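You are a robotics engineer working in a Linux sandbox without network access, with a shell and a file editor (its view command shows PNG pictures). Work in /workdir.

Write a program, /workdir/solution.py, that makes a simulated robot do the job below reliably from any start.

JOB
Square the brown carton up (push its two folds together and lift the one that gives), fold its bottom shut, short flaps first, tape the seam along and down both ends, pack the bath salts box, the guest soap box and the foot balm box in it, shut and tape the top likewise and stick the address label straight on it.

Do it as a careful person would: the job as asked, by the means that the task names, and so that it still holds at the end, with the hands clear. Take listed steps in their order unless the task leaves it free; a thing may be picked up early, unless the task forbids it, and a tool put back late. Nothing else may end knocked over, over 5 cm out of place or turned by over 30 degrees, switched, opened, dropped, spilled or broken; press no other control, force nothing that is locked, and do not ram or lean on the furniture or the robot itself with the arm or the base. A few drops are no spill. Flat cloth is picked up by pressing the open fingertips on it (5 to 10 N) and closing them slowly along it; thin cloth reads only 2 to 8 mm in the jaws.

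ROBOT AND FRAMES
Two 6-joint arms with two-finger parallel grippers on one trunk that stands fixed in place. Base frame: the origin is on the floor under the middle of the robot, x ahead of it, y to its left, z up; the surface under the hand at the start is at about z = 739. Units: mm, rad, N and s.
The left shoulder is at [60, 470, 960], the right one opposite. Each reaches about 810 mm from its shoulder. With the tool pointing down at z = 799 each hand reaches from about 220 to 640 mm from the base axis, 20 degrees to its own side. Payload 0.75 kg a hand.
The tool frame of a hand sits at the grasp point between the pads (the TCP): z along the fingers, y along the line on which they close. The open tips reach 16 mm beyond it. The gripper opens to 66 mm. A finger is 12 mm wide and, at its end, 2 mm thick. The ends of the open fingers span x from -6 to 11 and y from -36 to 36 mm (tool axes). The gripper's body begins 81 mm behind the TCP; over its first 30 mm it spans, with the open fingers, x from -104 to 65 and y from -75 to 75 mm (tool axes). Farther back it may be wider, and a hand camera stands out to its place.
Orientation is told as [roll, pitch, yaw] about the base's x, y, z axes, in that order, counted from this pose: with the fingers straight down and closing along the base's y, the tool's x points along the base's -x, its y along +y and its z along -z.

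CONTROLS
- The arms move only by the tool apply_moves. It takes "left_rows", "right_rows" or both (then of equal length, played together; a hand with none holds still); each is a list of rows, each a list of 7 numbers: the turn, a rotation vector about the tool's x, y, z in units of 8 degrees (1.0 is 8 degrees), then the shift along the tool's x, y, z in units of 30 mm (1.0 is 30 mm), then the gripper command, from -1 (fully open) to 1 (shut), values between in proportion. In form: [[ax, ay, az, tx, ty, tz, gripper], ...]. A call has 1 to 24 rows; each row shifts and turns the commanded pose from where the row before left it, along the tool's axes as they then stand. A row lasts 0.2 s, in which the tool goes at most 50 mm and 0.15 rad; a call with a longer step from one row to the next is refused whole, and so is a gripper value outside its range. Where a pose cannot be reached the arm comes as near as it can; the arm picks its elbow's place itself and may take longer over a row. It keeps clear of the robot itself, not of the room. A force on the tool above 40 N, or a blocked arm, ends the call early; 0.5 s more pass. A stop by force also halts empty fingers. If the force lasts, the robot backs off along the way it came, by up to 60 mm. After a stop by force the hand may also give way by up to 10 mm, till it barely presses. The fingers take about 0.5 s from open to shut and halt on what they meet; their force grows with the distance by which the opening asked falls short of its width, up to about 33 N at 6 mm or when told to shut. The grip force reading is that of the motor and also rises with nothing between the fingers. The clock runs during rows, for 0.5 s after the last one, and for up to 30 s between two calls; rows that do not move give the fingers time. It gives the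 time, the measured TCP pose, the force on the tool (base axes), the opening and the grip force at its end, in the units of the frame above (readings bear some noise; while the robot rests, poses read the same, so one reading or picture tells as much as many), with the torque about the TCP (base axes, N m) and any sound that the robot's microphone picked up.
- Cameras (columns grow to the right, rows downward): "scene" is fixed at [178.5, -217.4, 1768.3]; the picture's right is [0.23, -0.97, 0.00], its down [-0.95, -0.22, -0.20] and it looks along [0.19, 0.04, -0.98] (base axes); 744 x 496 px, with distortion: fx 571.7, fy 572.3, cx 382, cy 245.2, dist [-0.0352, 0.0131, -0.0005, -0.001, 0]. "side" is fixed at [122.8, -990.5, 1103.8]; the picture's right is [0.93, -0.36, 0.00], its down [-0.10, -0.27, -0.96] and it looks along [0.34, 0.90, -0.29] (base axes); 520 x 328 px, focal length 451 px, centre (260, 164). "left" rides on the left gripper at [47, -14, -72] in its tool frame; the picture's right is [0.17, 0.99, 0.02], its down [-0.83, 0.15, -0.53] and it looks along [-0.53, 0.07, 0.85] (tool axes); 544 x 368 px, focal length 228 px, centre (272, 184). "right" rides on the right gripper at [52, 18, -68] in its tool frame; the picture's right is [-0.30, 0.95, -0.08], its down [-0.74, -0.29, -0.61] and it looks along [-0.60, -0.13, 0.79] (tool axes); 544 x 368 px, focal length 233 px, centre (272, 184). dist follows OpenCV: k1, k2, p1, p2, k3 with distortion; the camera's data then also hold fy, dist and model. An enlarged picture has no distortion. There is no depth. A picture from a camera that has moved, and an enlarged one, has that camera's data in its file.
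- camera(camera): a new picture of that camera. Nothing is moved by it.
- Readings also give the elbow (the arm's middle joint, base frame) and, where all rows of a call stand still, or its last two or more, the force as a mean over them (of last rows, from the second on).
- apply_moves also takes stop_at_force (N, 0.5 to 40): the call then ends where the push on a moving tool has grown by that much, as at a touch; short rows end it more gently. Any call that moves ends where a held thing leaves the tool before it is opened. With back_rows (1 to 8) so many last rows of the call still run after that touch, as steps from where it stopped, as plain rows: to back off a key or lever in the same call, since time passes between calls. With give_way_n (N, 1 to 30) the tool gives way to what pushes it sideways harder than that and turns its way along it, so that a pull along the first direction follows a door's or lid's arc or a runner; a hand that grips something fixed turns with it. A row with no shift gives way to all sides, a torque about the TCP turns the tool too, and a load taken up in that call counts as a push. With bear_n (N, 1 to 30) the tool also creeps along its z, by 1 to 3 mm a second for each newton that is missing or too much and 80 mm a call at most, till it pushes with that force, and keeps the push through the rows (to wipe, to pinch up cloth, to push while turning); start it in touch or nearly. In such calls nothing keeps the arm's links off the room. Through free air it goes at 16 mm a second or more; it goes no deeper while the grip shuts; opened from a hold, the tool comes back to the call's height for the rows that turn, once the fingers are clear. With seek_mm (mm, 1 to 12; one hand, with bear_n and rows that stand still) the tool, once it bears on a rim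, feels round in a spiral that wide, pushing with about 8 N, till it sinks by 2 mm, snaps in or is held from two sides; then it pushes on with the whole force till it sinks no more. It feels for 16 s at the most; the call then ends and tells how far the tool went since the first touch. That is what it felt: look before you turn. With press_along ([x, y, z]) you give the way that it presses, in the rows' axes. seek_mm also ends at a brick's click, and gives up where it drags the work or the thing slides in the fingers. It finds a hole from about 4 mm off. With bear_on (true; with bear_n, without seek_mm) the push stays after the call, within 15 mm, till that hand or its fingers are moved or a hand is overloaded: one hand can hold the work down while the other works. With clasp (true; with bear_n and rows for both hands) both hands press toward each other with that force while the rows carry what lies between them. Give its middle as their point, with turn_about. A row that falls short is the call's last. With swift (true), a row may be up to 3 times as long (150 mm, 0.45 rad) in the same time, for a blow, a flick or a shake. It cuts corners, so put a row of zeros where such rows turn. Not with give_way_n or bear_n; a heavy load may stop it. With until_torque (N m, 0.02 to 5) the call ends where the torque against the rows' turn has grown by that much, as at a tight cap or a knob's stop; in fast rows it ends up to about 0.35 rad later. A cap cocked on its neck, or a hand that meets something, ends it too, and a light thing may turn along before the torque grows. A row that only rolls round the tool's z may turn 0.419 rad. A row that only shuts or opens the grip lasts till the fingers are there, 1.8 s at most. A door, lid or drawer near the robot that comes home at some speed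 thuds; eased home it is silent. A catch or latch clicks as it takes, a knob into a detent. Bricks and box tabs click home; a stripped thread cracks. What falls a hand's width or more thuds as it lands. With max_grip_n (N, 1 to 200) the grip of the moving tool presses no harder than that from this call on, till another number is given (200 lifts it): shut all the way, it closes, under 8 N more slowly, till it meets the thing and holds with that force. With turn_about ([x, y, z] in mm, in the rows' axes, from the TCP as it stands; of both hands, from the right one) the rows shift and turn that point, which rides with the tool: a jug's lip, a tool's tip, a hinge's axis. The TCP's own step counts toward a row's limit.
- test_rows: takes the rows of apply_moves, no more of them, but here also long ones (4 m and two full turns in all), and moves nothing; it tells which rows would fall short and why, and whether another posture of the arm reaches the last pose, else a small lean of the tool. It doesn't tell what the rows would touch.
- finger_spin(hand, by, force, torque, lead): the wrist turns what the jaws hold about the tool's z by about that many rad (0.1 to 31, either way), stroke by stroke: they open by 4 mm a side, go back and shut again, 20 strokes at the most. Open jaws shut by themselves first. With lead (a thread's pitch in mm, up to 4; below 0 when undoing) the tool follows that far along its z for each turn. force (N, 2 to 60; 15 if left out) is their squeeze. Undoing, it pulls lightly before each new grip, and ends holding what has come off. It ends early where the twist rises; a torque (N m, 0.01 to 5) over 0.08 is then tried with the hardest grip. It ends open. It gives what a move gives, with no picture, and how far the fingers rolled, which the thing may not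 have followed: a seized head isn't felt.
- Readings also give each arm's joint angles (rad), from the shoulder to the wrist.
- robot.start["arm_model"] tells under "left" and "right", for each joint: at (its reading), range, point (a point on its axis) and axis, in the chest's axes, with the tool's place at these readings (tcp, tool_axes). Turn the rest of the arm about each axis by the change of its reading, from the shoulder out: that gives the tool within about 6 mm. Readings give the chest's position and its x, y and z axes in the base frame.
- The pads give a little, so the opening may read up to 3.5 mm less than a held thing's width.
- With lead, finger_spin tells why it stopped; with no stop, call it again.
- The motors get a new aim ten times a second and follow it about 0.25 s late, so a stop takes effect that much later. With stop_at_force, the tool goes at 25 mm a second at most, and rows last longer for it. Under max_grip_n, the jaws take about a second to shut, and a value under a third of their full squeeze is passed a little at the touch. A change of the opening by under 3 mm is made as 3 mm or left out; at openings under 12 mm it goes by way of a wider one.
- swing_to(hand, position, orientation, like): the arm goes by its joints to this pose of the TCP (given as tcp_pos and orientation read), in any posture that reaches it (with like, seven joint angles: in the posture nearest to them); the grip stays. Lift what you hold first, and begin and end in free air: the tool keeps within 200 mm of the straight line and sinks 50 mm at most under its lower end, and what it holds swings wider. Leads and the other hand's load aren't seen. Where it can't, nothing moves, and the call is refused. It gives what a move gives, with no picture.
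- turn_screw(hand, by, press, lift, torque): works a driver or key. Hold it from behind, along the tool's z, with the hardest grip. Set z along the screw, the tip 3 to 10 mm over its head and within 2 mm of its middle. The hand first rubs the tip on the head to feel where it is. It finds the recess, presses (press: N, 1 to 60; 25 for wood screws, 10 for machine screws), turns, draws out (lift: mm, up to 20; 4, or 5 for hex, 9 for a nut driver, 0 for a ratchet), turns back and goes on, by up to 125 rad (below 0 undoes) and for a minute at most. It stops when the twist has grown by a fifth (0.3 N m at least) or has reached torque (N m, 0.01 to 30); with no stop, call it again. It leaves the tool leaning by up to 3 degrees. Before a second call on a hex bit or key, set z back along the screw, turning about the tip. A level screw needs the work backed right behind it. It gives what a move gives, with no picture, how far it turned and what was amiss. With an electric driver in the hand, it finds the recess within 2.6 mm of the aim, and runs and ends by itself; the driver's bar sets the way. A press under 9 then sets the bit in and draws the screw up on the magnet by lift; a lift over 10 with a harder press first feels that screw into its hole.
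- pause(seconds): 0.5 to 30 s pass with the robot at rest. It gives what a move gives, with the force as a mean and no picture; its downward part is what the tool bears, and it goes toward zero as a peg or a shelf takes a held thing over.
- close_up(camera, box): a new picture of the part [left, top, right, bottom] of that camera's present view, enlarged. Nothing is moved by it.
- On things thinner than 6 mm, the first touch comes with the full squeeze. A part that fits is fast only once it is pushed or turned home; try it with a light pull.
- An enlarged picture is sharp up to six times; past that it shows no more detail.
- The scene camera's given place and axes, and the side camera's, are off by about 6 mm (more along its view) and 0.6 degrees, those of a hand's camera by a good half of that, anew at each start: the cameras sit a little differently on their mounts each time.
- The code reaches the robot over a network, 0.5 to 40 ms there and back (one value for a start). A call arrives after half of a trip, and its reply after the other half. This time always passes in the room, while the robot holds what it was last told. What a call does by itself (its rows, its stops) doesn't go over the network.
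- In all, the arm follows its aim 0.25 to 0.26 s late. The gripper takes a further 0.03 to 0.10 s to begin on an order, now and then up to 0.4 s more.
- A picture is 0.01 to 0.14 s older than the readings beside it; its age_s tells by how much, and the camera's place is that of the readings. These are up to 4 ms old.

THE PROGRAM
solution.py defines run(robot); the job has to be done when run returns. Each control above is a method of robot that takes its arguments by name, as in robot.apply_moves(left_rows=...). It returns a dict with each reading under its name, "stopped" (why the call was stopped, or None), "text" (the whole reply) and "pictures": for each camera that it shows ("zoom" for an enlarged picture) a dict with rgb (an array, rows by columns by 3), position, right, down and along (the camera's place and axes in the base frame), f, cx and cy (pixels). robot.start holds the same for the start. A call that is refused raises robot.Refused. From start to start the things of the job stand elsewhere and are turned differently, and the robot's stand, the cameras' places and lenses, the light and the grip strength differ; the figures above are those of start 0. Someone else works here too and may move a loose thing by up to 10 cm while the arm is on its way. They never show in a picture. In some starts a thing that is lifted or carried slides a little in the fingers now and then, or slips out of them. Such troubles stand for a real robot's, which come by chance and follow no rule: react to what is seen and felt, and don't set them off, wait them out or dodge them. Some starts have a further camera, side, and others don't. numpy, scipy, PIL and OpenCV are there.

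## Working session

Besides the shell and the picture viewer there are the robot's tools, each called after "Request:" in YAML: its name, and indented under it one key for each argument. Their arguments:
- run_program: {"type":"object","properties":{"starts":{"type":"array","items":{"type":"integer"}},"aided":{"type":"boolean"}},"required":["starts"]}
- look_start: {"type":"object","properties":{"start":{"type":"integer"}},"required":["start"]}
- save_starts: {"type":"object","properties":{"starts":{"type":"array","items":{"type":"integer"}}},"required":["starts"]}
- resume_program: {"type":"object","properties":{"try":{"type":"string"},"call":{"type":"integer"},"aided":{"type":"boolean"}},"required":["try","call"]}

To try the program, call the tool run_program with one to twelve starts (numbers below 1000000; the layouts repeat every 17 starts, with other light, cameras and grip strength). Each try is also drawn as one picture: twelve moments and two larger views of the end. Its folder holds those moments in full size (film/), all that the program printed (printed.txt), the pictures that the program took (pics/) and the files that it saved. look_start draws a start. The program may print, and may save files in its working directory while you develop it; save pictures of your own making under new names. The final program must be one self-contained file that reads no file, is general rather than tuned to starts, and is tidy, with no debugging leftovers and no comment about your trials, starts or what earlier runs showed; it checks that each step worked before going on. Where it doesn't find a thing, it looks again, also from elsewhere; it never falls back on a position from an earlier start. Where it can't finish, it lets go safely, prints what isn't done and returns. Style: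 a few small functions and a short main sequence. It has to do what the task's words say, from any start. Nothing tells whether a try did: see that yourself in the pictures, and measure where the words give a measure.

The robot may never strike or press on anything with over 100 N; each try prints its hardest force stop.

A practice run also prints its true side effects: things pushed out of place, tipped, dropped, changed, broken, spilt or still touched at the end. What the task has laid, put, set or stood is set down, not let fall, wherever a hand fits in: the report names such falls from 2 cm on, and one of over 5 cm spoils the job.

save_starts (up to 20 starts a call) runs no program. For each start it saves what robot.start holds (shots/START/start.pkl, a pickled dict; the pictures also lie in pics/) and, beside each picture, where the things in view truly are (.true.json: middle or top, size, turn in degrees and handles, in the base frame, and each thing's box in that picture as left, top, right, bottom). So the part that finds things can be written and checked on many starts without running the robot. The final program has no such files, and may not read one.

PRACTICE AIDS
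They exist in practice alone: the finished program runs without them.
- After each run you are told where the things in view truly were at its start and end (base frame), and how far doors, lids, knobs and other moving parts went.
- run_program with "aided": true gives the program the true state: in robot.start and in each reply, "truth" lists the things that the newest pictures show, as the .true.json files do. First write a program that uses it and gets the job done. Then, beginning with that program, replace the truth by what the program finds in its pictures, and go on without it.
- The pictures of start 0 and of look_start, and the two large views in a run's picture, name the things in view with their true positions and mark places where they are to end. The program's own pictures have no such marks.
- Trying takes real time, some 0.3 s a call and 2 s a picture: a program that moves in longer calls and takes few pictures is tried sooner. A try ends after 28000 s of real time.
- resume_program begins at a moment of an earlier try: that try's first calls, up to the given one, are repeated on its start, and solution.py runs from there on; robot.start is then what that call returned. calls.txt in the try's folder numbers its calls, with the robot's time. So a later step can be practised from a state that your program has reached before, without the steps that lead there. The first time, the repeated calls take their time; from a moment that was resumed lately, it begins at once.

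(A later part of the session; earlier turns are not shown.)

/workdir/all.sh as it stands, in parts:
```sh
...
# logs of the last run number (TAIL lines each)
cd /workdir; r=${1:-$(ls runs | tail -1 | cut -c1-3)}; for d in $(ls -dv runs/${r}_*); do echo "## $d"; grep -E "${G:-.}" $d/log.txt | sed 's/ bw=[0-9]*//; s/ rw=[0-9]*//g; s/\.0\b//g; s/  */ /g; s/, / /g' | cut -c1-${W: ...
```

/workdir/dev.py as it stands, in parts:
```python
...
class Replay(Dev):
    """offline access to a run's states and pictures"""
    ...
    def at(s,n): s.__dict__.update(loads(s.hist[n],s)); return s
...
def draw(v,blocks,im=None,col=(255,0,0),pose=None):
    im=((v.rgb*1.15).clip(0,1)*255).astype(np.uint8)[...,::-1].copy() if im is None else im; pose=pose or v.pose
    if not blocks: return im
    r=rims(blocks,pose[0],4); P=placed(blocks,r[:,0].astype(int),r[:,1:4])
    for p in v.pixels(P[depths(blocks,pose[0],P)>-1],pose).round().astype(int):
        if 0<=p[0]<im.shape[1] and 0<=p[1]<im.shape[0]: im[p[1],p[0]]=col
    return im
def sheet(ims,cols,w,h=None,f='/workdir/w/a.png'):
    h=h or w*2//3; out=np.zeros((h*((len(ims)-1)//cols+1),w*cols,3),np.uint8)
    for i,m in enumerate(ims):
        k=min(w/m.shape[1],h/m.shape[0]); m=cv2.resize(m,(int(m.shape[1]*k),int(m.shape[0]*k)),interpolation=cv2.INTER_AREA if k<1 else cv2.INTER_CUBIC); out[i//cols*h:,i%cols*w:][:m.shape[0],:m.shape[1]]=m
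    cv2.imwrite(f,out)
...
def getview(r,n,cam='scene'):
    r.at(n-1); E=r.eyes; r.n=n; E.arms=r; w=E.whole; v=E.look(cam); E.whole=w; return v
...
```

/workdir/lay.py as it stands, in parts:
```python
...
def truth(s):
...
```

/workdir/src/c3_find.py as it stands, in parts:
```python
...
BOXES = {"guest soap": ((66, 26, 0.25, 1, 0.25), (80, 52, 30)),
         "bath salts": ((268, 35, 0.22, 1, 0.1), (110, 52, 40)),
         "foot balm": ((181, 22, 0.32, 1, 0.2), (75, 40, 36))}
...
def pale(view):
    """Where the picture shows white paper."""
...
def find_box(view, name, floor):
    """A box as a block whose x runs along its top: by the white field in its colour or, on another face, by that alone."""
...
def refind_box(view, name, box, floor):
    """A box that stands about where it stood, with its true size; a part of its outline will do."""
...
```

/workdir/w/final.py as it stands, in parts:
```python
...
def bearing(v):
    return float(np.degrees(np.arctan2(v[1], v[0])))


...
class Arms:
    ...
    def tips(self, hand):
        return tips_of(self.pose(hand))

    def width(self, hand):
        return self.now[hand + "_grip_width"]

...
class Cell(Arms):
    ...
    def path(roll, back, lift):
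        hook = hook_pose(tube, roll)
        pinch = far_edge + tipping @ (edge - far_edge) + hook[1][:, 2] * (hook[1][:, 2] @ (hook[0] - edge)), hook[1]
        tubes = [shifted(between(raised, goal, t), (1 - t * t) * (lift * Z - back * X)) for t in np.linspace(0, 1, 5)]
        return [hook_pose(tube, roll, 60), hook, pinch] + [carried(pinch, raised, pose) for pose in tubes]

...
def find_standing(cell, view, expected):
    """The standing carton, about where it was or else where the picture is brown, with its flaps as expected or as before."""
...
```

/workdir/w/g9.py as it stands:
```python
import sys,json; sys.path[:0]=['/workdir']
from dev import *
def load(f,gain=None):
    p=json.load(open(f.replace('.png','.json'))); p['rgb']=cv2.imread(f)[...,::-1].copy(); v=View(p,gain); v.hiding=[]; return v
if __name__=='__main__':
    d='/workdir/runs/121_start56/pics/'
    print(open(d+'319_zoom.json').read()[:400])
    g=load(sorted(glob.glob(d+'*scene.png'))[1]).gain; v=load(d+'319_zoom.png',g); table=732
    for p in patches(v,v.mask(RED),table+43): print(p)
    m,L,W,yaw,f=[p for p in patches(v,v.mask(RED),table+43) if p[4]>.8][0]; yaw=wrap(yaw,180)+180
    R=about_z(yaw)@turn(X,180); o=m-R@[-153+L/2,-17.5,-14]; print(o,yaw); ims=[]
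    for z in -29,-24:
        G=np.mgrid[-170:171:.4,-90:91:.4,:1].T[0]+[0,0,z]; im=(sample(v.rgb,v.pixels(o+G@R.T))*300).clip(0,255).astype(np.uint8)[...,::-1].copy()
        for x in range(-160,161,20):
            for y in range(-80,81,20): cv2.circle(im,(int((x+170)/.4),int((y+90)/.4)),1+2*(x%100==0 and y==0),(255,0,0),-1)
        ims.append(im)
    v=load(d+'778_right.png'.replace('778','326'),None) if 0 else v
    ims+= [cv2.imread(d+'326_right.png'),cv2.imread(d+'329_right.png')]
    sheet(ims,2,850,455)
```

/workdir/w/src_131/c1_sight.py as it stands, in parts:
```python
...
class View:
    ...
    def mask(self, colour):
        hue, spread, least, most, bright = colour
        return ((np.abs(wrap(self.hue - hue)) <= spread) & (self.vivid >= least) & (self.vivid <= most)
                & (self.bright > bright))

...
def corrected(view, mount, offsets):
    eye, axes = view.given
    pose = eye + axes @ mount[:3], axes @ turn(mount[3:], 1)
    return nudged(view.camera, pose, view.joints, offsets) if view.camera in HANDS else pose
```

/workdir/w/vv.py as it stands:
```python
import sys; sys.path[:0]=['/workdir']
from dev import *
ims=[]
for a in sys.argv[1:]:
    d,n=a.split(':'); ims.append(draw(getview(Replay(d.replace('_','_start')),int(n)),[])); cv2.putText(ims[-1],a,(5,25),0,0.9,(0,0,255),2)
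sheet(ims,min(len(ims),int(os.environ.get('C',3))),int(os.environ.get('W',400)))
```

```bash
cd /workdir && cp w/whole.py solution.py; sed -n 1,64p src/h_flaps.py; grep -n "DEV" src/j_flip.py src/k_pack.py | cut -c1-260
```

```text
# ---------------------------------------------------------------- folding the flaps

FRONT, RIGHT, BACK, LEFT = range(4)


def standing(cell, x, y, yaw, corner=90, flaps=(0,) * 8):
    """The carton on its open lower flaps or, once these are shut, on its bottom."""
    height = HALF_HEIGHT[0] + (CARD / 2 if flaps[4] else FLAP)
    return Carton(np.array([x, y, cell.table + height]), about_z(yaw), corner, tuple(flaps))


def hinge(carton, side):
    """The frame of an upper flap's hinge: x along it, y inward, z up."""
    middle, R, half = carton.blocks()[3 * side]
    return middle + half[2] * R[:, 2], R


def flap_angle(view, carton, side, expected):
    """The angle at which a flap's free edge shows; the expected one where it doesn't."""
    (origin, R), angles = hinge(carton, side), np.arange(-10, 101)
    edge = origin + np.arange(-60, 61, 2)[:, None] * R[:, 0] + FLAP * (sin(angles)[:, None] * R[:, 1] + cos(angles)[:, None] * Z)[:, None]
    before, on, beyond = (sample(view.rgb, view.pixels(edge + inward * R[:, 1])) for inward in (-3, 0, 3))
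    step, flutes = np.linalg.norm(before - beyond, axis=2)[:, 2:], np.linalg.norm(on[:, 2:] - on[:, :-2], axis=2)
    clearness = np.percentile(step + 2 * flutes, 40, axis=1) / (1 + ((angles - expected) / 25) ** 2)
    seen = edge[clearness.argmax(), 30]
    apart = np.linalg.norm(np.cross(edge[:, 30] - seen, unit(seen - view.pose[0])), axis=1)  # small where angles look alike
    return angles[np.hypot(apart / 2.5, (angles - expected) / 12).argmin()] if clearness.max() > 0.08 else expected


def fit_standing(cell, view, place, flaps):
    """The standing carton that fits the picture best near a guess, after the share of its outline that shows."""
    mask, shut = view.mask(BROWN), flaps[FRONT] == flaps[BACK] == 90
    bent, x = [angle != 0 and not shut for angle in flaps[:4]], np.array([*place, *flaps[:4]])

    def model(x):
        return standing(cell, *x[:4], (*x[4:], *flaps[4:]))

    for reaches in (30, 12), (20, 8), (8, 4):
        x, seen = fit(lambda x: [(view, view.pose, model(x).blocks(), mask)], x,
                      [30, 30, 10, 6, *np.where(bent, 3, 0.01 if shut else 1)], reaches, inner=True)
        x[4:] = [flap_angle(view, model(x), side, flaps[side]) if bent[side] else 90 * shut for side in range(4)]
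    cell.angles("seen", x, seen * 100, tcarton(cell)[0] if cell.truth else "")  # DEV
    return seen[0], model(x)


def find_standing(cell, view, expected):
    """The standing carton, about where it was or else where the picture is brown, with its flaps as expected or as before."""
    old, rated = cell.carton, [(0.45, None)]
    places = [(*old.middle[:2], old.yaw, old.corner)]
    for middle, _, _, yaw, _ in patches(view, flat_mask(view), old.middle[2] + 20, 5)[:2]:
        places += [(*middle[:2], old.yaw + wrap(yaw - old.yaw, 180) * k, corner) for k in (0, 1) for corner in (90, 60)]
    for place in places:
        for flaps in dict.fromkeys([expected, old.flaps]):
            share, carton = fit_standing(cell, view, place, flaps)
            rated.append((share - 0.1 * (flaps != expected), carton))
        share, carton = max(rated, key=lambda rating: rating[0])
        if share > 0.55:
            break
    return carton


def see_standing(cell, *changes):
src/j_flip.py:21:    cell.trace = lambda i: [(np.array(T[1:4]) @ (cell.tips("left") - T[0]), np.array(T[1:4]) @ (cell.tips("right") - T[0]), bearing(T[1]), 57 * T[1][2], "roll", bearing([T[3][2], -T[3] @ heading(steps[0][1] + 90)])) for T in [tcarton(cell)]][0
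src/k_pack.py:85:    cell.trace = lambda i: [cell.carton.axes.T @ (p - cell.carton.middle) + 52.4 * Z for p in (cell.tips("right"), np.array(cell.truth[name + " box"]["centre"]))] + [cell.truth[name + " box"].get("tilt"), cell.truth[name + " box"]["n"], cell.n
```

Request:
run_program:
  starts: [123,127,110]
  aided: true

```text
start 123: the program ran to its end; ended at 1454 s after 706 calls; force stops 0; side effects: none; picture: runs/133_start123/film.png
truly, at the start (base frame, mm): bath salts box middle [356.0, 174.0, 763.0], turned -98.0 degrees; brown carton inside top [448.0, -141.0, 820.0], turned -125.0 degrees; guest soap box middle [463.0, 300.0, 758.0], turned 178.0 degrees; foot balm box middle [367.0, 39.0, 761.0], turned -101.0 degrees; address label middle [503.0, 50.0, 817.0], turned -100.0 degrees; brown carton back bottom flap middle [325.0, -238.0, 752.0], turned to 0.0 degrees (shut 90.0, open 0.0); label feeder middle [529.0, 46.0, 779.0], turned -100.0 degrees; brown carton right bottom flap middle [308.0, -269.0, 746.0], turned to -0.0 degrees (shut 90.0, open 0.0); brown carton front bottom flap middle [412.0, -115.0, 743.0], turned to 0.0 degrees (shut 90.0, open 0.0); brown carton back wall middle [398.0, -289.0, 752.0], turned to 178.0 degrees (shut 90.0, open 0.0); brown carton left bottom flap middle [435.0, -89.0, 750.0], turned to 0.0 degrees (shut 90.0, open 0.0); brown carton right wall middle [378.0, -318.0, 746.0], turned to 2.0 degrees (shut 90.0, open 0.0); brown carton left wall middle [505.0, -138.0, 750.0], turned to 2.0 degrees (shut 90.0, open 0.0); brown carton back top flap middle [470.0, -340.0, 752.0], turned to 0.0 degrees (shut 90.0, open 0.0); brown carton right top flap middle [447.0, -367.0, 746.0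], turned to -0.0 degrees (shut 90.0, open 0.0); brown carton front top flap middle [557.0, -218.0, 743.0], turned to 0.0 degrees (shut 90.0, open 0.0)
truly, at the end (base frame, mm): brown carton middle [479.0, -109.0, 794.0], turned -56.0 degrees; bath salts box middle [424.0, -150.0, 805.0], turned -144.0 degrees; brown carton inside top [415.0, -152.0, 749.0], turned -56.0 degrees; guest soap box middle [418.0, -118.0, 764.0], turned 34.0 degrees; foot balm box middle [453.0, -162.0, 767.0], turned -144.0 degrees; address label middle [435.0, -141.0, 846.0], turned -146.0 degrees; red tape gun middle [439.0, -540.0, 770.0], turned -45.0 degrees
truly, parts that move: brown carton back bottom flap turns from 90 (shut) to 0 (open) degrees: 0 at the start, -2.8 to 90.4 on the way, 90 at the end; brown carton right bottom flap turns from 90 (shut) to 0 (open) degrees: -0 at the start, -0.2 to 152.7 on the way, 89.7 at the end; brown carton front bottom flap turns from 90 (shut) to 0 (open) degrees: 0 at the start, -0.1 to 90.3 on the way, 90 at the end; brown carton back wall turns from 90 (shut) to 0 (open) degrees: 178 at the start, 45 to 178 on the way, 91.7 at the end; brown carton left bottom flap turns from 90 (shut) to 0 (open) degrees: 0 at the start, 0 to 160.8 on the way, 89.7 at the end; brown carton right wall turns from 90 (shut) to 0 (open) degrees: 2 at the start, 2 to 135 on the way, 88.3 at the end; brown carton left wall turns from 90 (shut) to 0 (open) degrees: 2 at the start, 2 to 135 on the way, 88.3 at the end; brown carton back top flap turns from 90 (shut) to 0 (open) degrees: 0 at the start, 0 to 90.4 on the way, 90.3 at the end

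start 127: the program ran to its end; ended at 1280 s after 604 calls; force stops 0; side effects: none; picture: runs/133_start127/film.png
truly, at the start (base frame, mm): bath salts box middle [458.0, 141.0, 758.0], turned -160.0 degrees; brown carton inside top [451.0, -77.0, 818.0], turned -76.0 degrees; guest soap box middle [328.0, 153.0, 754.0], turned -63.0 degrees; foot balm box middle [361.0, 325.0, 756.0], turned 5.0 degrees; address label middle [503.0, 329.0, 814.0], turned -91.0 degrees; label feeder middle [529.0, 328.0, 777.0], turned -91.0 degrees; brown carton left bottom flap middle [404.0, -53.0, 747.0], turned to 0.0 degrees (shut 90.0, open 0.0); brown carton front bottom flap middle [408.0, -88.0, 741.0], turned to 0.0 degrees (shut 90.0, open 0.0); brown carton left wall middle [486.0, -32.0, 747.0], turned to 2.0 degrees (shut 90.0, open 0.0); brown carton back bottom flap middle [445.0, -233.0, 750.0], turned to 0.0 degrees (shut 90.0, open 0.0); brown carton right bottom flap middle [457.0, -266.0, 744.0], turned to -0.0 degrees (shut 90.0, open 0.0); brown carton back wall middle [531.0, -212.0, 750.0], turned to 178.0 degrees (shut 90.0, open 0.0); brown carton left top flap middle [569.0, -11.0, 747.0], turned to 0.0 degrees (shut 90.0, open 0.0); brown carton front top flap middle [581.0, -45.0, 741.0], turned to 0.0 degrees (shut 90.0, open 0.0); brown carton right wall middle [540.0, -246.0, 744.0], turned to 2.0 degrees (shut 90.0, open 0.0); brown carton back top flap middle [617.0, -190.0, 750.0], turned to 0.0 degrees (shut 90.0, open 0.0)
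truly, at the end (base frame, mm): brown carton middle [475.0, -93.0, 792.0], turned -50.0 degrees; bath salts box middle [408.0, -126.0, 769.0], turned -138.0 degrees; brown carton inside top [416.0, -143.0, 747.0], turned -50.0 degrees; guest soap box middle [399.0, 45.0, 764.0], turned -118.0 degrees; foot balm box middle [454.0, -146.0, 762.0], turned 42.0 degrees; address label middle [434.0, -129.0, 844.0], turned -140.0 degrees
truly, parts that move: brown carton left bottom flap turns from 90 (shut) to 0 (open) degrees: 0 at the start, -0.2 to 151.1 on the way, 89.7 at the end; brown carton front bottom flap turns from 90 (shut) to 0 (open) degrees: 0 at the start, -0.1 to 90.4 on the way, 90 at the end; brown carton left wall turns from 90 (shut) to 0 (open) degrees: 2 at the start, 2 to 135 on the way, 88.1 at the end; brown carton back bottom flap turns from 90 (shut) to 0 (open) degrees: 0 at the start, -4.4 to 90.4 on the way, 90 at the end; brown carton right bottom flap turns from 90 (shut) to 0 (open) degrees: -0 at the start, -0.4 to 151.3 on the way, 89.7 at the end; brown carton back wall turns from 90 (shut) to 0 (open) degrees: 178 at the start, 45 to 178 on the way, 91.9 at the end; brown carton left top flap turns from 90 (shut) to 0 (open) degrees: 0 at the start, -0.2 to 152.4 on the way, 91.5 at the end; brown carton front top flap turns from 90 (shut) to 0 (open) degrees: 0 at the start, -0.2 to 90.4 on the way, 90.4 at the end

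start 110: the program ran to its end; ended at 1665 s after 789 calls; force stops 1, the hardest at 49 N; side effects: none; picture: runs/133_start110/film.png
truly, at the start (base frame, mm): brown carton middle [495.0, -66.0, 741.0], turned -76.0 degrees; bath salts box middle [458.0, 141.0, 758.0], turned -160.0 degrees; brown carton inside top [451.0, -77.0, 818.0], turned -76.0 degrees; guest soap box middle [328.0, 153.0, 754.0], turned -63.0 degrees; foot balm box middle [361.0, 325.0, 756.0], turned 5.0 degrees; address label middle [503.0, 329.0, 814.0], turned -91.0 degrees; brown carton left bottom flap middle [404.0, -53.0, 747.0], turned to 0.0 degrees (shut 90.0, open 0.0); brown carton front bottom flap middle [408.0, -88.0, 741.0], turned to 0.0 degrees (shut 90.0, open 0.0); brown carton left wall middle [486.0, -32.0, 747.0], turned to 2.0 degrees (shut 90.0, open 0.0); brown carton back bottom flap middle [445.0, -233.0, 750.0], turned to 0.0 degrees (shut 90.0, open 0.0); label feeder middle [529.0, 328.0, 777.0], turned -91.0 degrees; brown carton right bottom flap middle [457.0, -266.0, 744.0], turned to -0.0 degrees (shut 90.0, open 0.0); brown carton back wall middle [531.0, -212.0, 750.0], turned to 178.0 degrees (shut 90.0, open 0.0); brown carton left top flap middle [569.0, -11.0, 747.0], turned to 0.0 degrees (shut 90.0, open 0.0); brown carton front top flap middle [581.0, -45.0, 741.0], turned to 0.0 degrees (shut 90.0, open 0.0); brown carton right wall middle [540.0, -246.0, 744.0], turned to 2.0 degrees (shut 90.0, open 0.0)
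truly, at the end (base frame, mm): brown carton middle [480.0, -92.0, 792.0], turned -49.0 degrees; bath salts box middle [432.0, -139.0, 795.0], turned -138.0 degrees; brown carton inside top [422.0, -142.0, 747.0], turned -49.0 degrees; guest soap box middle [426.0, -104.0, 760.0], turned -138.0 degrees; foot balm box middle [464.0, -145.0, 763.0], turned 44.0 degrees; address label middle [438.0, -130.0, 844.0], turned -139.0 degrees
truly, parts that move: brown carton left bottom flap turns from 90 (shut) to 0 (open) degrees: 0 at the start, 0 to 151.4 on the way, 89.7 at the end; brown carton front bottom flap turns from 90 (shut) to 0 (open) degrees: 0 at the start, -0.1 to 90.4 on the way, 90 at the end; brown carton left wall turns from 90 (shut) to 0 (open) degrees: 2 at the start, 2 to 135 on the way, 88.7 at the end; brown carton back bottom flap turns from 90 (shut) to 0 (open) degrees: 0 at the start, -4.3 to 90.4 on the way, 90 at the end; brown carton right bottom flap turns from 90 (shut) to 0 (open) degrees: -0 at the start, -0 to 154 on the way, 89.7 at the end; brown carton back wall turns from 90 (shut) to 0 (open) degrees: 178 at the start, 45 to 178 on the way, 91.3 at the end; brown carton left top flap turns from 90 (shut) to 0 (open) degrees: 0 at the start, -0.7 to 152.1 on the way, 91.2 at the end; brown carton front top flap turns from 90 (shut) to 0 (open) degrees: 0 at the start, -0.6 to 90.4 on the way, 90.4 at the end
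```

```bash
cd /workdir && for s in 127 110 123; do echo "#### $s"; grep -E "== done|MISHAP|force on|thud|Unseen|left the tool|blocked" runs/133_start$s/log.txt | sed 's/np.float64//g' | cut -c1-220; done; echo; awk '/== done 3/,/== done 4/' runs/133_start127/log.txt | sed 's/np.float64//g' | cut -c1-220 | head -50
```

```text
#### 127
[51] == done 0 survey 
[134] == done 1 repeated [ 415. -175.  -50.]
[187] STOP ['stopped in row 1 (right hand): the held thing left the tool; the commanded pose is now the measured one']
[287] == done 2 seal 
[305] == done 3 turn_over [ 415. -165.  -50.]
[335] MISHAP pack_box dev.Mishap: the guest soap box has got out of reach ['pack_box', 'pick_box', 'plan']
[412] == done 4 pack 
[456] STOP ['stopped in row 1 (right hand): the held thing left the tool; the commanded pose is now the measured one']
[567] == done 5 seal 
[603] == done 6 stick_label 
[604] == done 7 return_gun 
#### 110
[48] == done 0 survey 
[55] STOP ['stopped in row 8 (right hand): the held thing left the tool; the commanded pose is now the measured one']
[55] MISHAP move_gun dev.Mishap: a thing slipped out of the fingers ['move_gun', 'pick_gun', 'grasp_gun', 'lift_gun', 'move', 'move', 'play']
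[148] == done 1 repeated [ 415. -175.  -50.]
[187] STOP ['stopped in row 1 (right hand): the held thing left the tool; the commanded pose is now the measured one']
[314] MISHAP shut_and_tape dev.Mishap: the tape does not cover the seam and both ends ['shut_and_tape']
[383] == done 2 seal 
[406] == done 3 turn_over [ 415. -165.  -50.]
[415] STOP ['stopped in row 1 (left hand): the force on the tool passed its limit at 49 N (the readings are from after the stop); the commanded pose is now the measured one']
[529] == done 4 pack 
[568] STOP ['stopped in row 1 (right hand): the held thing left the tool; the commanded pose is now the measured one']
[580] STOP ['stopped in row 1 (right hand): the held thing left the tool; the commanded pose is now the measured one']
[684] MISHAP shut_and_tape dev.Mishap: the tape does not cover the seam and both ends ['shut_and_tape']
[753] == done 5 seal 
[788] == done 6 stick_label 
[789] == done 7 return_gun 
#### 123
[49] == done 0 survey 
[152] == done 1 repeated [ 405. -175.  -48.]
[191] STOP ['stopped in row 1 (right hand): the held thing left the tool; the commanded pose is now the measured one']
[300] MISHAP shut_and_tape dev.Mishap: the tape does not cover the seam and both ends ['shut_and_tape']
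[365] == done 2 seal 
[384] == done 3 turn_over [ 405. -165.  -52.]
[490] STOP ['stopped in row 7 (right hand): the held thing left the tool; the commanded pose is now the measured one']
[490] MISHAP pack_box dev.Mishap: a thing slipped out of the fingers ['pack_box', 'pick_box', 'move', 'move', 'play']
[519] == done 4 pack 
[557] STOP ['stopped in row 1 (right hand): the held thing left the tool; the commanded pose is now the measured one']
[570] STOP ['stopped in row 1 (right hand): the held thing left the tool; the commanded pose is now the measured one']
[670] == done 5 seal 
[705] == done 6 stick_label 
[706] == done 7 return_gun 

[305] == done 3 turn_over [ 415. -165.  -50.]
[306] seen [ 413.7 -164.3  -51.2   92.1    0.     0.     0.     0. ] [92.5] [ 417.5 -160.5  792. ]  | [ 475. -110.  792.  -50.   90.]
[335] MISHAP pack_box dev.Mishap: the guest soap box has got out of reach ['pack_box', 'pick_box', 'plan']
[341] seen [ 414.  -163.9  -51.    91.7    0.     0.     0.     0. ] [93.8] [ 417.5 -160.5  792. ]  |
[344] seen [ 414.  -164.2  -51.    91.9    0.     0.     0.     0. ] [91.7] [ 417.5 -160.5  792. ]  |
[377] seen [ 414.2 -164.1  -50.9   91.8    0.     0.     0.     0. ] [92.7] [ 417.5 -160.5  792. ]  |
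[379] seen [ 414.  -163.9  -51.    91.8    0.     0.     0.     0. ] [92.7] [ 417.5 -160.5  792. ]  |
[411] seen [ 411.8 -161.2  -51.4   91.7    0.     0.     0.     0. ] [92.2] [ 415.  -157.5  792. ]  | [ 473. -107.  792.  -51.   90.]
[412] == done 4 pack 
```

```bash
cd /workdir && ls runs/133_start127 | awk '/^p03[0-5]/' | tr '\n' ' '; echo; ls runs/133_start110 | awk '/^p04[0-9]/' | tr '\n' ' '; sed -n '/^class Replay/,/^def draw/p' dev.py; sed -n '/^def harness/,/^def multi/p' dev.py; C=5 W=320 python3 w/vv.py $(ls runs/133_start127 | awk '/^p03[0-4]/' | sed 's/p0\(.*\).pkl/133_127:\1/')
```

```text
p0306.pkl p0307.pkl p0308.pkl p0309.pkl p0311.pkl p0322.pkl p0323.pkl p0326.pkl p0335.pkl p0341.pkl p0342.pkl p0343.pkl p0344.pkl p0345.pkl p0346.pkl p0347.pkl p0349.pkl 
p0407.pkl p0408.pkl p0409.pkl p0410.pkl p0412.pkl p0421.pkl p0423.pkl p0434.pkl p0435.pkl p0439.pkl p0454.pkl p0455.pkl p0456.pkl p0457.pkl p0458.pkl p0459.pkl p0460.pkl p0462.pkl p0473.pkl p0474.pkl p0477.pkl p0491.pkl p0492.pkl p0493.pkl p0494.pkl p0495.pkl p0496.pkl p0498.pkl class Replay(Dev):
    """offline access to a run's states and pictures"""
    def __init__(s,d):
        s.d=d if '/' in d else '/workdir/runs/'+d; s.hist=pickle.load(open(s.d+'/hist.pkl','rb')); s.pics=sorted(int(f[-8:-4]) for f in glob.glob(s.d+'/p[0-9]*.pkl'))
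    def at(s,n): s.__dict__.update(loads(s.hist[n],s)); return s
    def call(s,name,**kw):
        p=pickle.load(open(f'{s.d}/p{s.n:04d}.pkl','rb')); return {'pictures':{kw['camera']:p,'zoom':p}}
    def view(s,E,n):
        off=s.__dict__.get('offsets'); s.at(n); s.offsets=off or s.offsets; p=s.call(0,camera='x')['pictures']['x']; w=E.whole
        c='scene' if p['position'][2]>1500 else min(HANDS,key=lambda h:norm(s.pose(h)[0]-p['position']))
        v=E.look(c); E.whole=w or E.whole; return v
def draw(v,blocks,im=None,col=(255,0,0),pose=None):
def harness(body,resume=None):
    def run(robot):
        b=Dev(robot,resume)
        try: body(b)
        except Exception: b.say(traceback.format_exc()[-900:])
        b.save(True); b.say('END t',b.now['t'],'real',time.time()-b.t0)
    return run
STEPS=[survey,square_up,seal,turn_over,pack,seal,stick_label,return_gun]
def steps(b,first=0,last=8):
    b.quiet=1; b.tracing=0
    for i in range(max(first,b.n>0),last): STEPS[i](b); b.park(); b.say('== done',i,STEPS[i].__name__,np.r_[b.workplace.middle[:2],b.workplace.yaw] if i in(1,3) else '')
def tcarton(b):
    """true frame: centre, ex, n (front->back normal), up (toward bottom flaps), theta"""
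    P={k:np.array(b.truth[k]['centre']) for k in('brown carton','back wall','left wall','right wall') if k in b.truth}
    if len(P)<3: return 0*Z,X,Y,Z,0
    if 'brown carton' in P and 'back wall' in P: C=(P['brown carton']+P['back wall'])/2
    else: C=(P['left wall']+P['right wall'])/2
    ex=unit(C-P['left wall'] if 'left wall' in P else P['right wall']-C); w=unit(P['back wall']-C if 'back wall' in P else C-P['brown carton'])
    up=unit(np.cross(ex,w)); return C,ex,np.cross(up,ex),up,0
def hgap(b,L=None,R=None):
    L=L or b.aim['left']; R=R or b.aim['right']
    return round(gaps(body_blocks('left',L)+finger_blocks(L,33*(1-b.grip['left'])),body_blocks('right',R)+finger_blocks(R,33*(1-b.grip['right']))).min())
class Replay(Dev):
    """offline access to a run's states and pictures"""
    def __init__(s,d):
        s.d=d if '/' in d else '/workdir/runs/'+d; s.hist=pickle.load(open(s.d+'/hist.pkl','rb')); s.pics=sorted(int(f[-8:-4]) for f in glob.glob(s.d+'/p[0-9]*.pkl'))
    def at(s,n): s.__dict__.update(loads(s.hist[n],s)); return s
    def call(s,name,**kw):
        p=pickle.load(open(f'{s.d}/p{s.n:04d}.pkl','rb')); return {'pictures':{kw['camera']:p,'zoom':p}}
    def view(s,E,n):
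        off=s.__dict__.get('offsets'); s.at(n); s.offsets=off or s.offsets; p=s.call(0,camera='x')['pictures']['x']; w=E.whole
        c='scene' if p['position'][2]>1500 else min(HANDS,key=lambda h:norm(s.pose(h)[0]-p['position']))
        v=E.look(c); E.whole=w or E.whole; return v
def draw(v,blocks,im=None,col=(255,0,0),pose=None):
    im=((v.rgb*1.15).clip(0,1)*255).astype(np.uint8)[...,::-1].copy() if im is None else im; pose=pose or v.pose
    if not blocks: return im
    r=rims(blocks,pose[0],4); P=placed(blocks,r[:,0].astype(int),r[:,1:4])
    for p in v.pixels(P[depths(blocks,pose[0],P)>-1],pose).round().astype(int):
        if 0<=p[0]<im.shape[1] and 0<=p[1]<im.shape[0]: im[p[1],p[0]]=col
    return im
def sheet(ims,cols,w,h=None,f='/workdir/w/a.png'):
    h=h or w*2//3; out=np.zeros((h*((len(ims)-1)//cols+1),w*cols,3),np.uint8)
    for i,m in enumerate(ims):
        k=min(w/m.shape[1],h/m.shape[0]); m=cv2.resize(m,(int(m.shape[1]*k),int(m.shape[0]*k)),interpolation=cv2.INTER_AREA if k<1 else cv2.INTER_CUBIC); out[i//cols*h:,i%cols*w:][:m.shape[0],:m.shape[1]]=m
    cv2.imwrite(f,out)
def tgun(b):
    t=b.truth['red tape gun']; c=np.array(t['centre']); d=unit(c-t['handles'][0]); y=-b.pose('right')[1][:,1]
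    z=unit(np.cross(d,y)); return c,np.column_stack([d,np.cross(z,d),z])@about_z(-10.2)
def getview(r,n,cam='scene'):
    r.at(n-1); E=r.eyes; r.n=n; E.arms=r; w=E.whole; v=E.look(cam); E.whole=w; return v
def multi(*cases):
```

View /workdir/w/a.png

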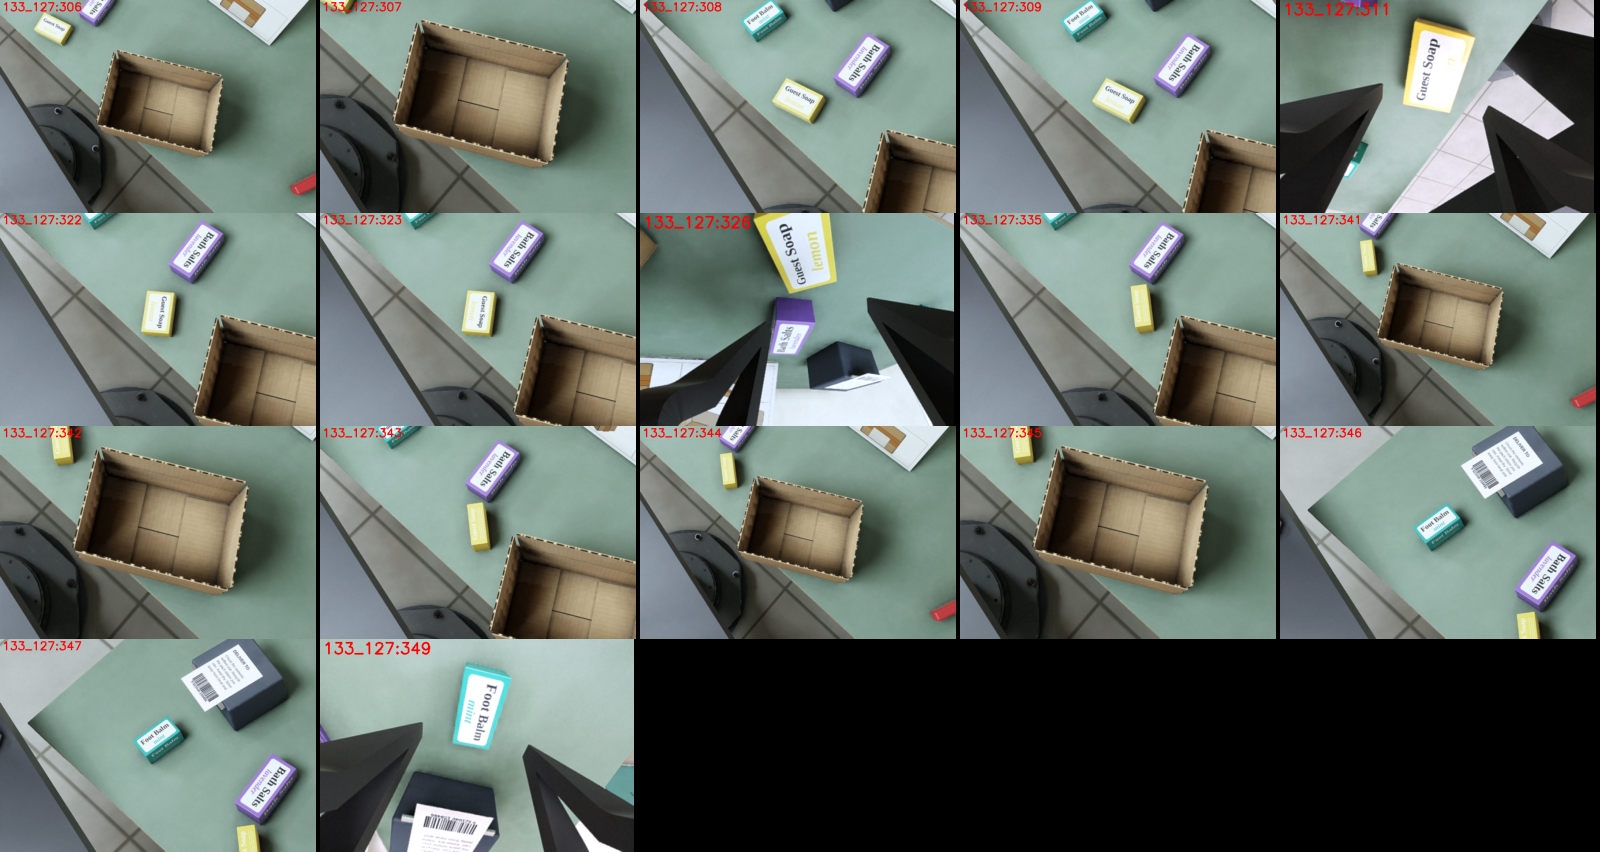

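```bash
cd /workdir && sed -n '/^class View/,/^def rims/p' src/c1_sight.py | grep -v '# DEV' | head -90; cat > w/t40.py <<'E'
import sys; sys.path[:0]=['/workdir']
from dev import *
np.set_printoptions(precision=1,suppress=True)
r=Replay('133_start127'); ims=[]; name='guest soap'
for n in 308,322,323,335,343:
    v=getview(r,n); box=find_box(v,name,r.table); r.at(n); t=r.truth[name+' box']
    print(n,box[0],round(bearing(box[1][:,0])),2*box[2],'| true',t['centre'],t.get('yaw'),t.get('size'),'gain',v.gain)
    im=draw(v,[box]); ims.append(im); m=im.copy(); m[v.mask(BOXES[name][0])>0]=(0,0,255); m[pale(v)]=(255,0,0); ims.append(m)
r.at(324); box=r.solids[name][0]; v=getview(r,326,'right'); b2=refind_box(v,name,box,r.table); print(b2[0],bearing(b2[1][:,0]),2*b2[2]); ims.append(draw(v,[b2],draw(v,[box],col=(0,0,255))))
for n in range(326,336):
    r.at(n); print(n,r.tips('right'),r.width('right'),np.array(r.now['right_force']),r.truth[name+' box']['centre'])
sheet(ims[2:],3,540)
E
python3 w/t40.py
```

```text
class View:
    """A picture with its pinhole camera, its colours balanced on the green of the table."""

    def __init__(self, picture, gain=None):
        rgb, self.f = picture["rgb"], picture["f"]
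        self.centre = np.array([picture["cx"], picture["cy"]]) - 0.5
        axes = np.column_stack([picture[k] for k in ("right", "down", "along")])
        self.pose = np.array(picture["position"], float), Rotation.from_matrix(axes).as_matrix()
        if "dist" in picture:
            K = np.array([[self.f, 0, self.centre[0]], [0, self.f, self.centre[1]], [0, 0, 1]])
            rgb = cv2.undistort(rgb, K * [1, picture["fy"] / self.f, 1], np.array(picture["dist"]), None, K)
        rgb = cv2.GaussianBlur(rgb.astype(np.float32), (0, 0), 0.8) / 255
        self.gain = self.balance(rgb) if gain is None else gain
        self.rgb = (rgb * self.gain).astype(np.float32)
        self.hue, self.vivid, self.bright = cv2.split(cv2.cvtColor(self.rgb, cv2.COLOR_RGB2HSV))

    def pixels(self, points, pose=None):
        eye, axes = pose or self.pose
        d = (points - eye) @ axes
        return self.centre + self.f * d[..., :2] / np.maximum(d[..., 2:], 1)

    def points(self, pixels, height):
        """Where the rays through pixels meet a level plane."""
        d = (np.asarray(pixels) - self.centre) / self.f @ self.pose[1].T[:2] + self.pose[1][:, 2]
        return self.pose[0] + d * (height - self.pose[0][2]) / d[..., 2:]

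    def span(self, length):
        """About how many pixels a length on the table takes up; an odd number."""
        return int(length * self.f / (self.pose[0][2] - TABLE)) | 1

    def mask(self, colour):
        hue, spread, least, most, bright = colour
        return ((np.abs(wrap(self.hue - hue)) <= spread) & (self.vivid >= least) & (self.vivid <= most)
                & (self.bright > bright))

    def balance(self, rgb):
        """The gains that give the table, the greenest large area before the robot, its usual colour."""
        ground = self.points(np.indices(rgb.shape[1::-1]).T, TABLE)
        rgb = rgb[(np.abs(ground[..., :2] - [480, -70]) < [160, 500]).all(-1)]
        rgb = rgb[rgb[:, 1] > 0.45 * np.percentile(rgb[:, 1], 85)]
        redness = rgb[:, 0] / rgb[:, 1]
        return np.array([0.41, 0.5, 0.46]) / np.median(rgb[np.abs(redness - np.percentile(redness, 12)) < 0.07], axis=0)


def sample(image, pixels):
    uv = np.asarray(pixels, np.float32)
    values = cv2.remap(np.asarray(image, np.float32), uv.reshape(len(uv), -1, 2), None, cv2.INTER_LINEAR)
    return values.reshape(uv.shape[:-1] + image.shape[2:])


def depths(blocks, eye, points):
    """How far beyond each point its ray from the eye first meets a block."""
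    if not blocks:
        return np.full(len(points), np.inf)
    c, R, h = (np.array(v) for v in zip(*blocks))
    start, way = np.einsum("bi,bij->bj", eye - c, R), np.einsum("pi,bij->pbj", points - eye, R) + 1e-9
    near, far = ((s * np.sign(way) * h - start) / way for s in (-1, 1))
    t = np.where((near.max(-1) < far.min(-1)) & (near.max(-1) > 0), near.max(-1), np.inf).min(-1)
    return (t - 1) * np.linalg.norm(points - eye, axis=1)


def rims(blocks, eye, step):
308 [328.7 148.6 754.3] 116 [80. 52. 30.] | true [328.0, 153.0, 754.0] -63.0 [76.0, 50.0, 29.0] gain [0.9 0.9 1. ]
322 [334.3  79.5 754.3] 48 [80. 52. 30.] | true [335.0, 84.0, 754.0] -131.0 [76.0, 50.0, 29.0] gain [0.9 0.9 1. ]
323 [334.5  79.4 754.3] 48 [80. 52. 30.] | true [335.0, 84.0, 754.0] -131.0 [76.0, 50.0, 29.0] gain [0.9 0.9 1. ]
335 [373.6  59.  765.3] 62 [80. 30. 52.] | true [374.0, 64.0, 764.0] -118.0 [76.0, 50.0, 29.0] gain [0.9 0.9 1. ]
343 [ 452.1 -176.   754.3] 131 [80. 52. 30.] | true [374.0, 64.0, 764.0] -118.0 [76.0, 50.0, 29.0] gain [0.9 0.9 1. ]
[334.7  81.2 753.6] 48.21422811076473 [76.1 49.5 28.5]
326 [339.1  87.5 826.4] 66.0 [-3.8 -9.8  0.7] [335.0, 84.0, 754.0]
327 [339.4  88.5 787.9] 66.0 [0.6 1.5 1.9] [381.0, 50.0, 754.0]
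328 [342.4  92.4 771.5] 66.0 [ -4.6 -10.6  17.3] [384.0, 54.0, 753.0]
329 [344.4  97.1 771.7] 66.0 [ -8.4 -12.8  23.7] [386.0, 58.0, 754.0]
330 [341.8  88.1 743.7] 0.0 [0.4 2.1 2.1] [374.0, 64.0, 764.0]
331 [336.3  87.3 860.5] 0.0 [ 1.   1.  -3.9] [374.0, 64.0, 764.0]
332 [336.7  86.9 860.5] 66.0 [-0.4  0.2 -3.7] [374.0, 64.0, 764.0]
333 [ 286.8 -738.1 1019.2] 66.0 [-3.4  4.1 -2.8] [374.0, 64.0, 764.0]
334 [ 286.5 -738.2 1019.1] 66.0 [-4.   4.1 -2.6] [374.0, 64.0, 764.0]
335 [ 286.5 -738.2 1019.1] 66.0 [-4.   4.1 -2.6] [374.0, 64.0, 764.0]
```

View /workdir/w/a.png

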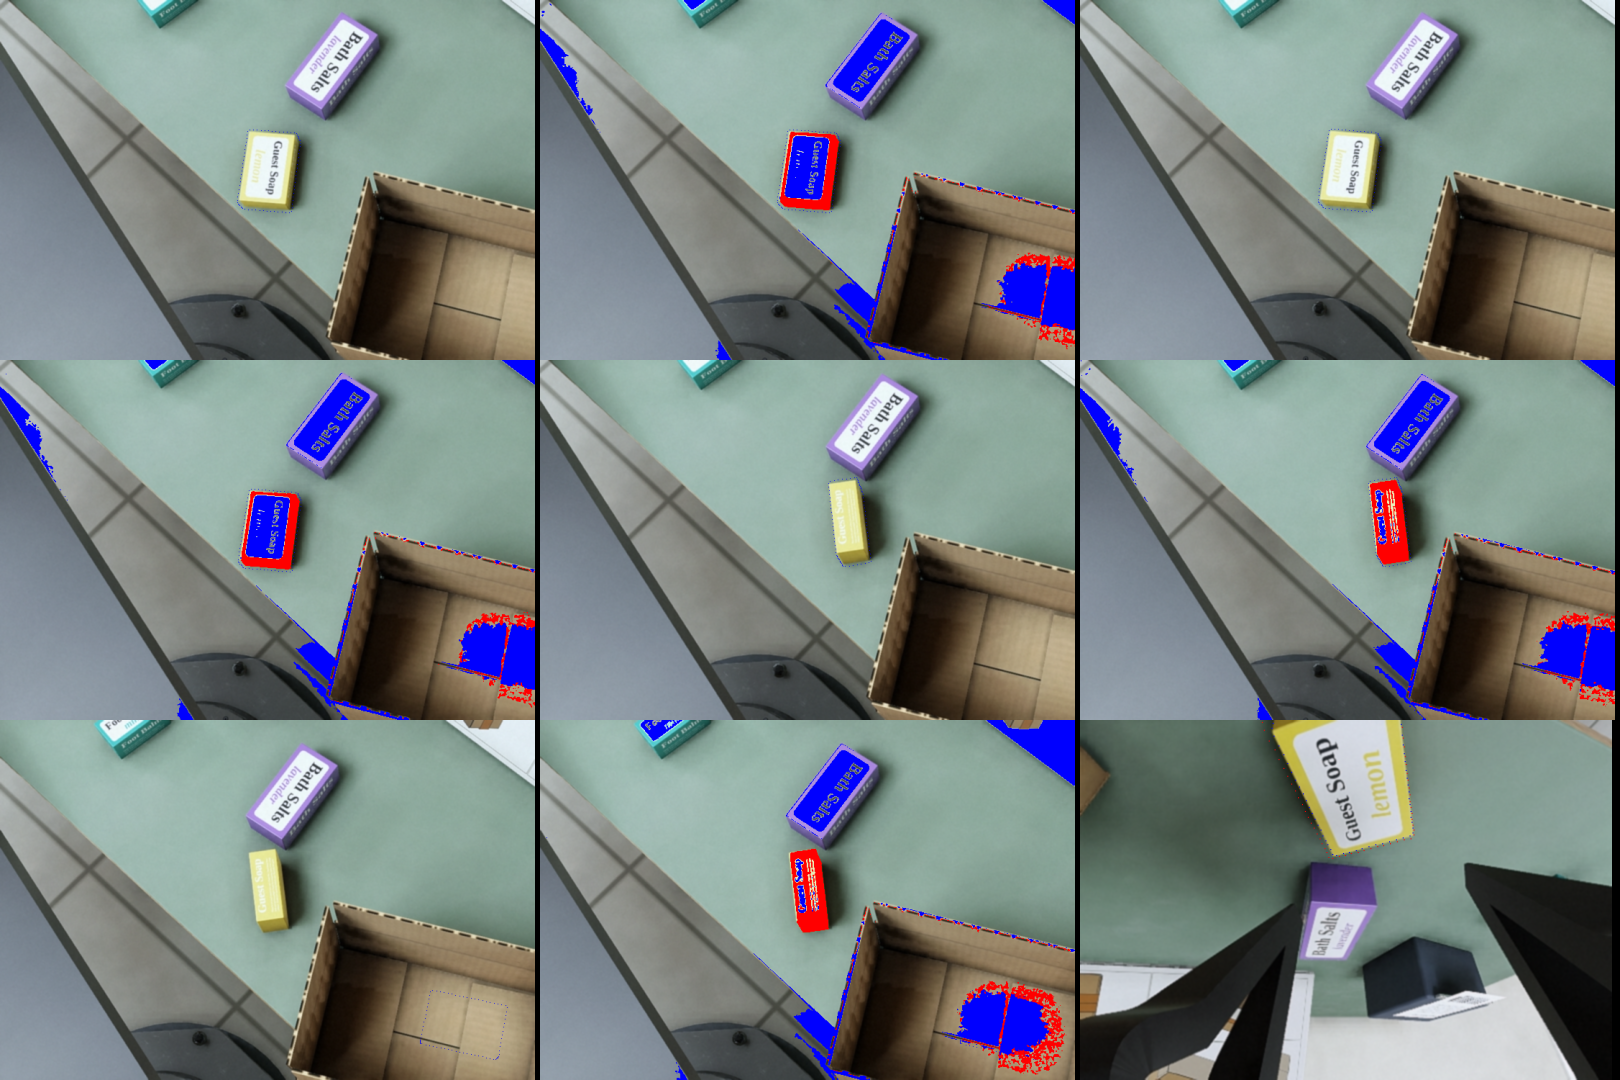

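```bash
cd /workdir && sed -n '/^class Eyes/,$p' src/c1_sight.py | grep -v '# DEV' | head -48; cat > w/t41.py <<'E'
import sys; sys.path[:0]=['/workdir','/workdir/w']
from g9 import *
np.set_printoptions(precision=1,suppress=True)
r=Replay('133_start110')
for n in range(411,419):
    r.at(n); print(n,r.tips('left'),r.width('left'),np.array(r.now['left_force']),r.truth['guest soap box']['centre'])
r=Replay('133_start123'); g=getview(r,385).gain; r.at(400); r.angles=lambda *a:None
for n in 360,399,413,426,429,441,456,468,480:
    v=load(f'/workdir/runs/132_start123/pics/{n}_zoom.png',g); v.pose=corrected(v,r.eyes.mount['scene'],None)
    c=find_standing(r,v,r.carton.flaps); r.carton=c; print(n,c.middle,round(c.yaw,1),round(c.corner,1))
E
python3 w/t41.py; awk '/== done 3/,/== done 5/' runs/133_start123/log.txt | grep seen | cut -c1-140 | head -24
```

```text
class Eyes:
    """Takes pictures and knows how far the cameras sit off their given places."""

    def __init__(self, arms):
        self.arms, self.whole = arms, None
        self.gain, self.mount = {}, {camera: np.zeros(6) for camera in HANDS + ("scene",)}

    def look(self, camera="scene", points=None):
        """A picture; from the scene camera, the part of it that holds the points."""
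        arms = self.arms
        if points is None:
            picture = arms.call("camera", camera=camera)["pictures"][camera]
        else:
            at, size = self.whole.pixels(points), np.array(self.whole.hue.shape[::-1])
            low = np.clip(at.min(0), 0, size - 60)
            box = np.r_[low, np.clip(at.max(0), low + 60, size)]
            picture = arms.call("close_up", camera=camera, box=[int(v) for v in box])["pictures"]["zoom"]
        view = View(picture, self.gain.get(camera))
        view.camera, view.given, self.gain[camera] = camera, view.pose, view.gain
        if camera in HANDS:
            view.joints, view.tool = arms.joints(camera) - arms.offsets[camera], arms.reading(camera)
        view.hiding = [b for h in HANDS for b in hand_blocks(h, arms.pose(h), arms.width(h))[:8 if h == camera else None]]
        view.pose = corrected(view, self.mount[camera], arms.offsets.get(camera))
        if camera == "scene" and points is None:
            self.whole = view
        return view

    def around(self, point, radius):
        return self.look("scene", point + radius * np.array([heading(a) for a in range(0, 360, 30)]))


def corrected(view, mount, offsets):
    eye, axes = view.given
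    pose = eye + axes @ mount[:3], axes @ turn(mount[3:], 1)
    return nudged(view.camera, pose, view.joints, offsets) if view.camera in HANDS else pose
411 [327.8 146.6 817.9] 65.7 [-3.5  3.9  1. ] [328.0, 153.0, 754.0]
412 [327.8 146.6 817.9] 65.7 [-3.5  3.9  1. ] [328.0, 153.0, 754.0]
413 [328.8 149.7 780.9] 65.7 [ 0.1 -0.9  2.3] [323.0, 105.0, 754.0]
414 [332.9 146.1 766.8] 65.9 [-8.9 12.5 35. ] [324.0, 98.0, 753.0]
415 [334.4 142.5 766.9] 65.7 [ 2.4 -3.   1.1] [326.0, 94.0, 754.0]
416 [333.1 144.1 767.2] 0.0 [ 1.1 -1.8  0.8] [337.0, 101.0, 754.0]
417 [332.5 148.7 859.7] 0.0 [ 0.3 -0.3 -4. ] [338.0, 101.0, 754.0]
418 [332.5 149.7 860.3] 65.9 [-0.1 -0.6 -4. ] [338.0, 101.0, 754.0]
[385] seen [ 405.6 -160.8  -54.2   92.2    0.     0.     0.     0. ] [83.3] [ 401.5 -161.5  794. ]  | [ 462. -114.  794.  -53.   90.]
[422] seen [ 405.6 -161.2  -54.1   91.9    0.     0.     0.     0. ] [82.] [ 401.5 -161.5  794. ]  |
[425] seen [ 405.6 -161.1  -54.1   92.     0.     0.     0.     0. ] [78.6] [ 401.5 -161.5  794. ]  |
[461] seen [ 406.6 -162.3  -54.    91.2    0.     0.     0.     0. ] [81.7] [ 401.5 -161.5  794. ]  |
[463] seen [ 405.4 -160.8  -54.2   92.1    0.     0.     0.     0. ] [80.2] [ 401.5 -161.5  794. ]  |
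[499] seen [ 405.5 -161.   -54.1   92.1    0.     0.     0.     0. ] [80.7] [ 401.5 -161.5  794. ]  |
[518] seen [ 406.7 -162.6  -53.9   91.3    0.     0.     0.     0. ] [82.5] [ 402.5 -162.   794. ]  |
[520] seen [ 405.5 -161.1  -54.2   92.1    0.     0.     0.     0. ] [81.7] [ 402.5 -162.   794. ]  |
[530] seen [ 407.3 -162.6  -53.9   91.2    0.     0.     0.    23. ] [95.] [ 402.5 -161.5  794. ]  |
[530] seen [ 405.6 -160.4  -54.4   92.6    0.     0.     0.     0. ] [78.2] [ 402.5 -161.5  794. ]  |
[540] seen [ 407.3 -162.7  -53.8   91.3    0.    23.     0.    23. ] [83.1] [ 402.5 -161.5  794. ]  |
[540] seen [ 407.3 -162.7  -54.    91.2    0.     0.     0.    23. ] [78.8] [ 402.5 -161.5  794. ]  |
[549] seen [ 406.8 -162.   -54.1   91.5    0.    62.     0.    72. ] [92.1] [ 402.5 -161.5  794. ]  |
[549] seen [ 406.8 -161.9  -54.1   91.5    0.     6.     0.     9. ] [84.5] [ 402.5 -161.5  794. ]  |
[563] seen [ 408.9 -166.4  -54.5   91.6    0.    61.     0.    91. ] [93.3] [ 405. -166.  794.]  |
[563] seen [ 409.  -166.7  -54.4   91.5    0.    62.     0.    80. ] [93.5] [ 405. -166.  794.]  |
[576] seen [ 408.  -168.3  -54.7   91.4    0.    93.     0.    90. ] [94.7] [ 403.5 -167.5  794. ]  |
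[576] seen [ 407.8 -168.   -54.8   91.5    0.    74.     0.    92. ] [93.1] [ 403.5 -167.5  794. ]  |
[592] seen [ 407.  -168.7  -55.1   91.5   53.    80.     0.    87. ] [95.8] [ 402.5 -168.   794. ]  |
[592] seen [ 407.3 -168.4  -55.1   91.4    0.    81.     0.    88. ] [83.9] [ 402.5 -168.   794. ]  |
[607] seen [ 406.8 -167.3  -55.8   91.6   53.     8.    53.    87. ] [93.7] [ 403.  -166.5  794. ]  |
[607] seen [ 407.3 -166.7  -55.7   91.5   51.     8.     0.    87. ] [79.8] [ 403.  -166.5  794. ]  |
[608] seen [ 406.4 -166.8  -55.8   91.8   52.     5.    53.    87. ] [87.3] [ 403.  -166.5  794. ]  |
[614] seen [ 407.  -166.6  -55.9   91.5   90.    90.    90.    90. ] [89.1] [ 403.  -166.5  794. ]  |Traceback (most recent call last):
  File "/workdir/w/t41.py", line 9, in <module>
    v=load(f'/workdir/runs/132_start123/pics/{n}_zoom.png',g); v.pose=corrected(v,r.eyes.mount['scene'],None)
                                                                      ~~~~~~~~~^^^^^^^^^^^^^^^^^^^^^^^^^^^^^^
  File "/workdir/src/c1_sight.py", line 181, in corrected
    eye, axes = view.given
                ^^^^^^^^^^
AttributeError: 'View' object has no attribute 'given'
```

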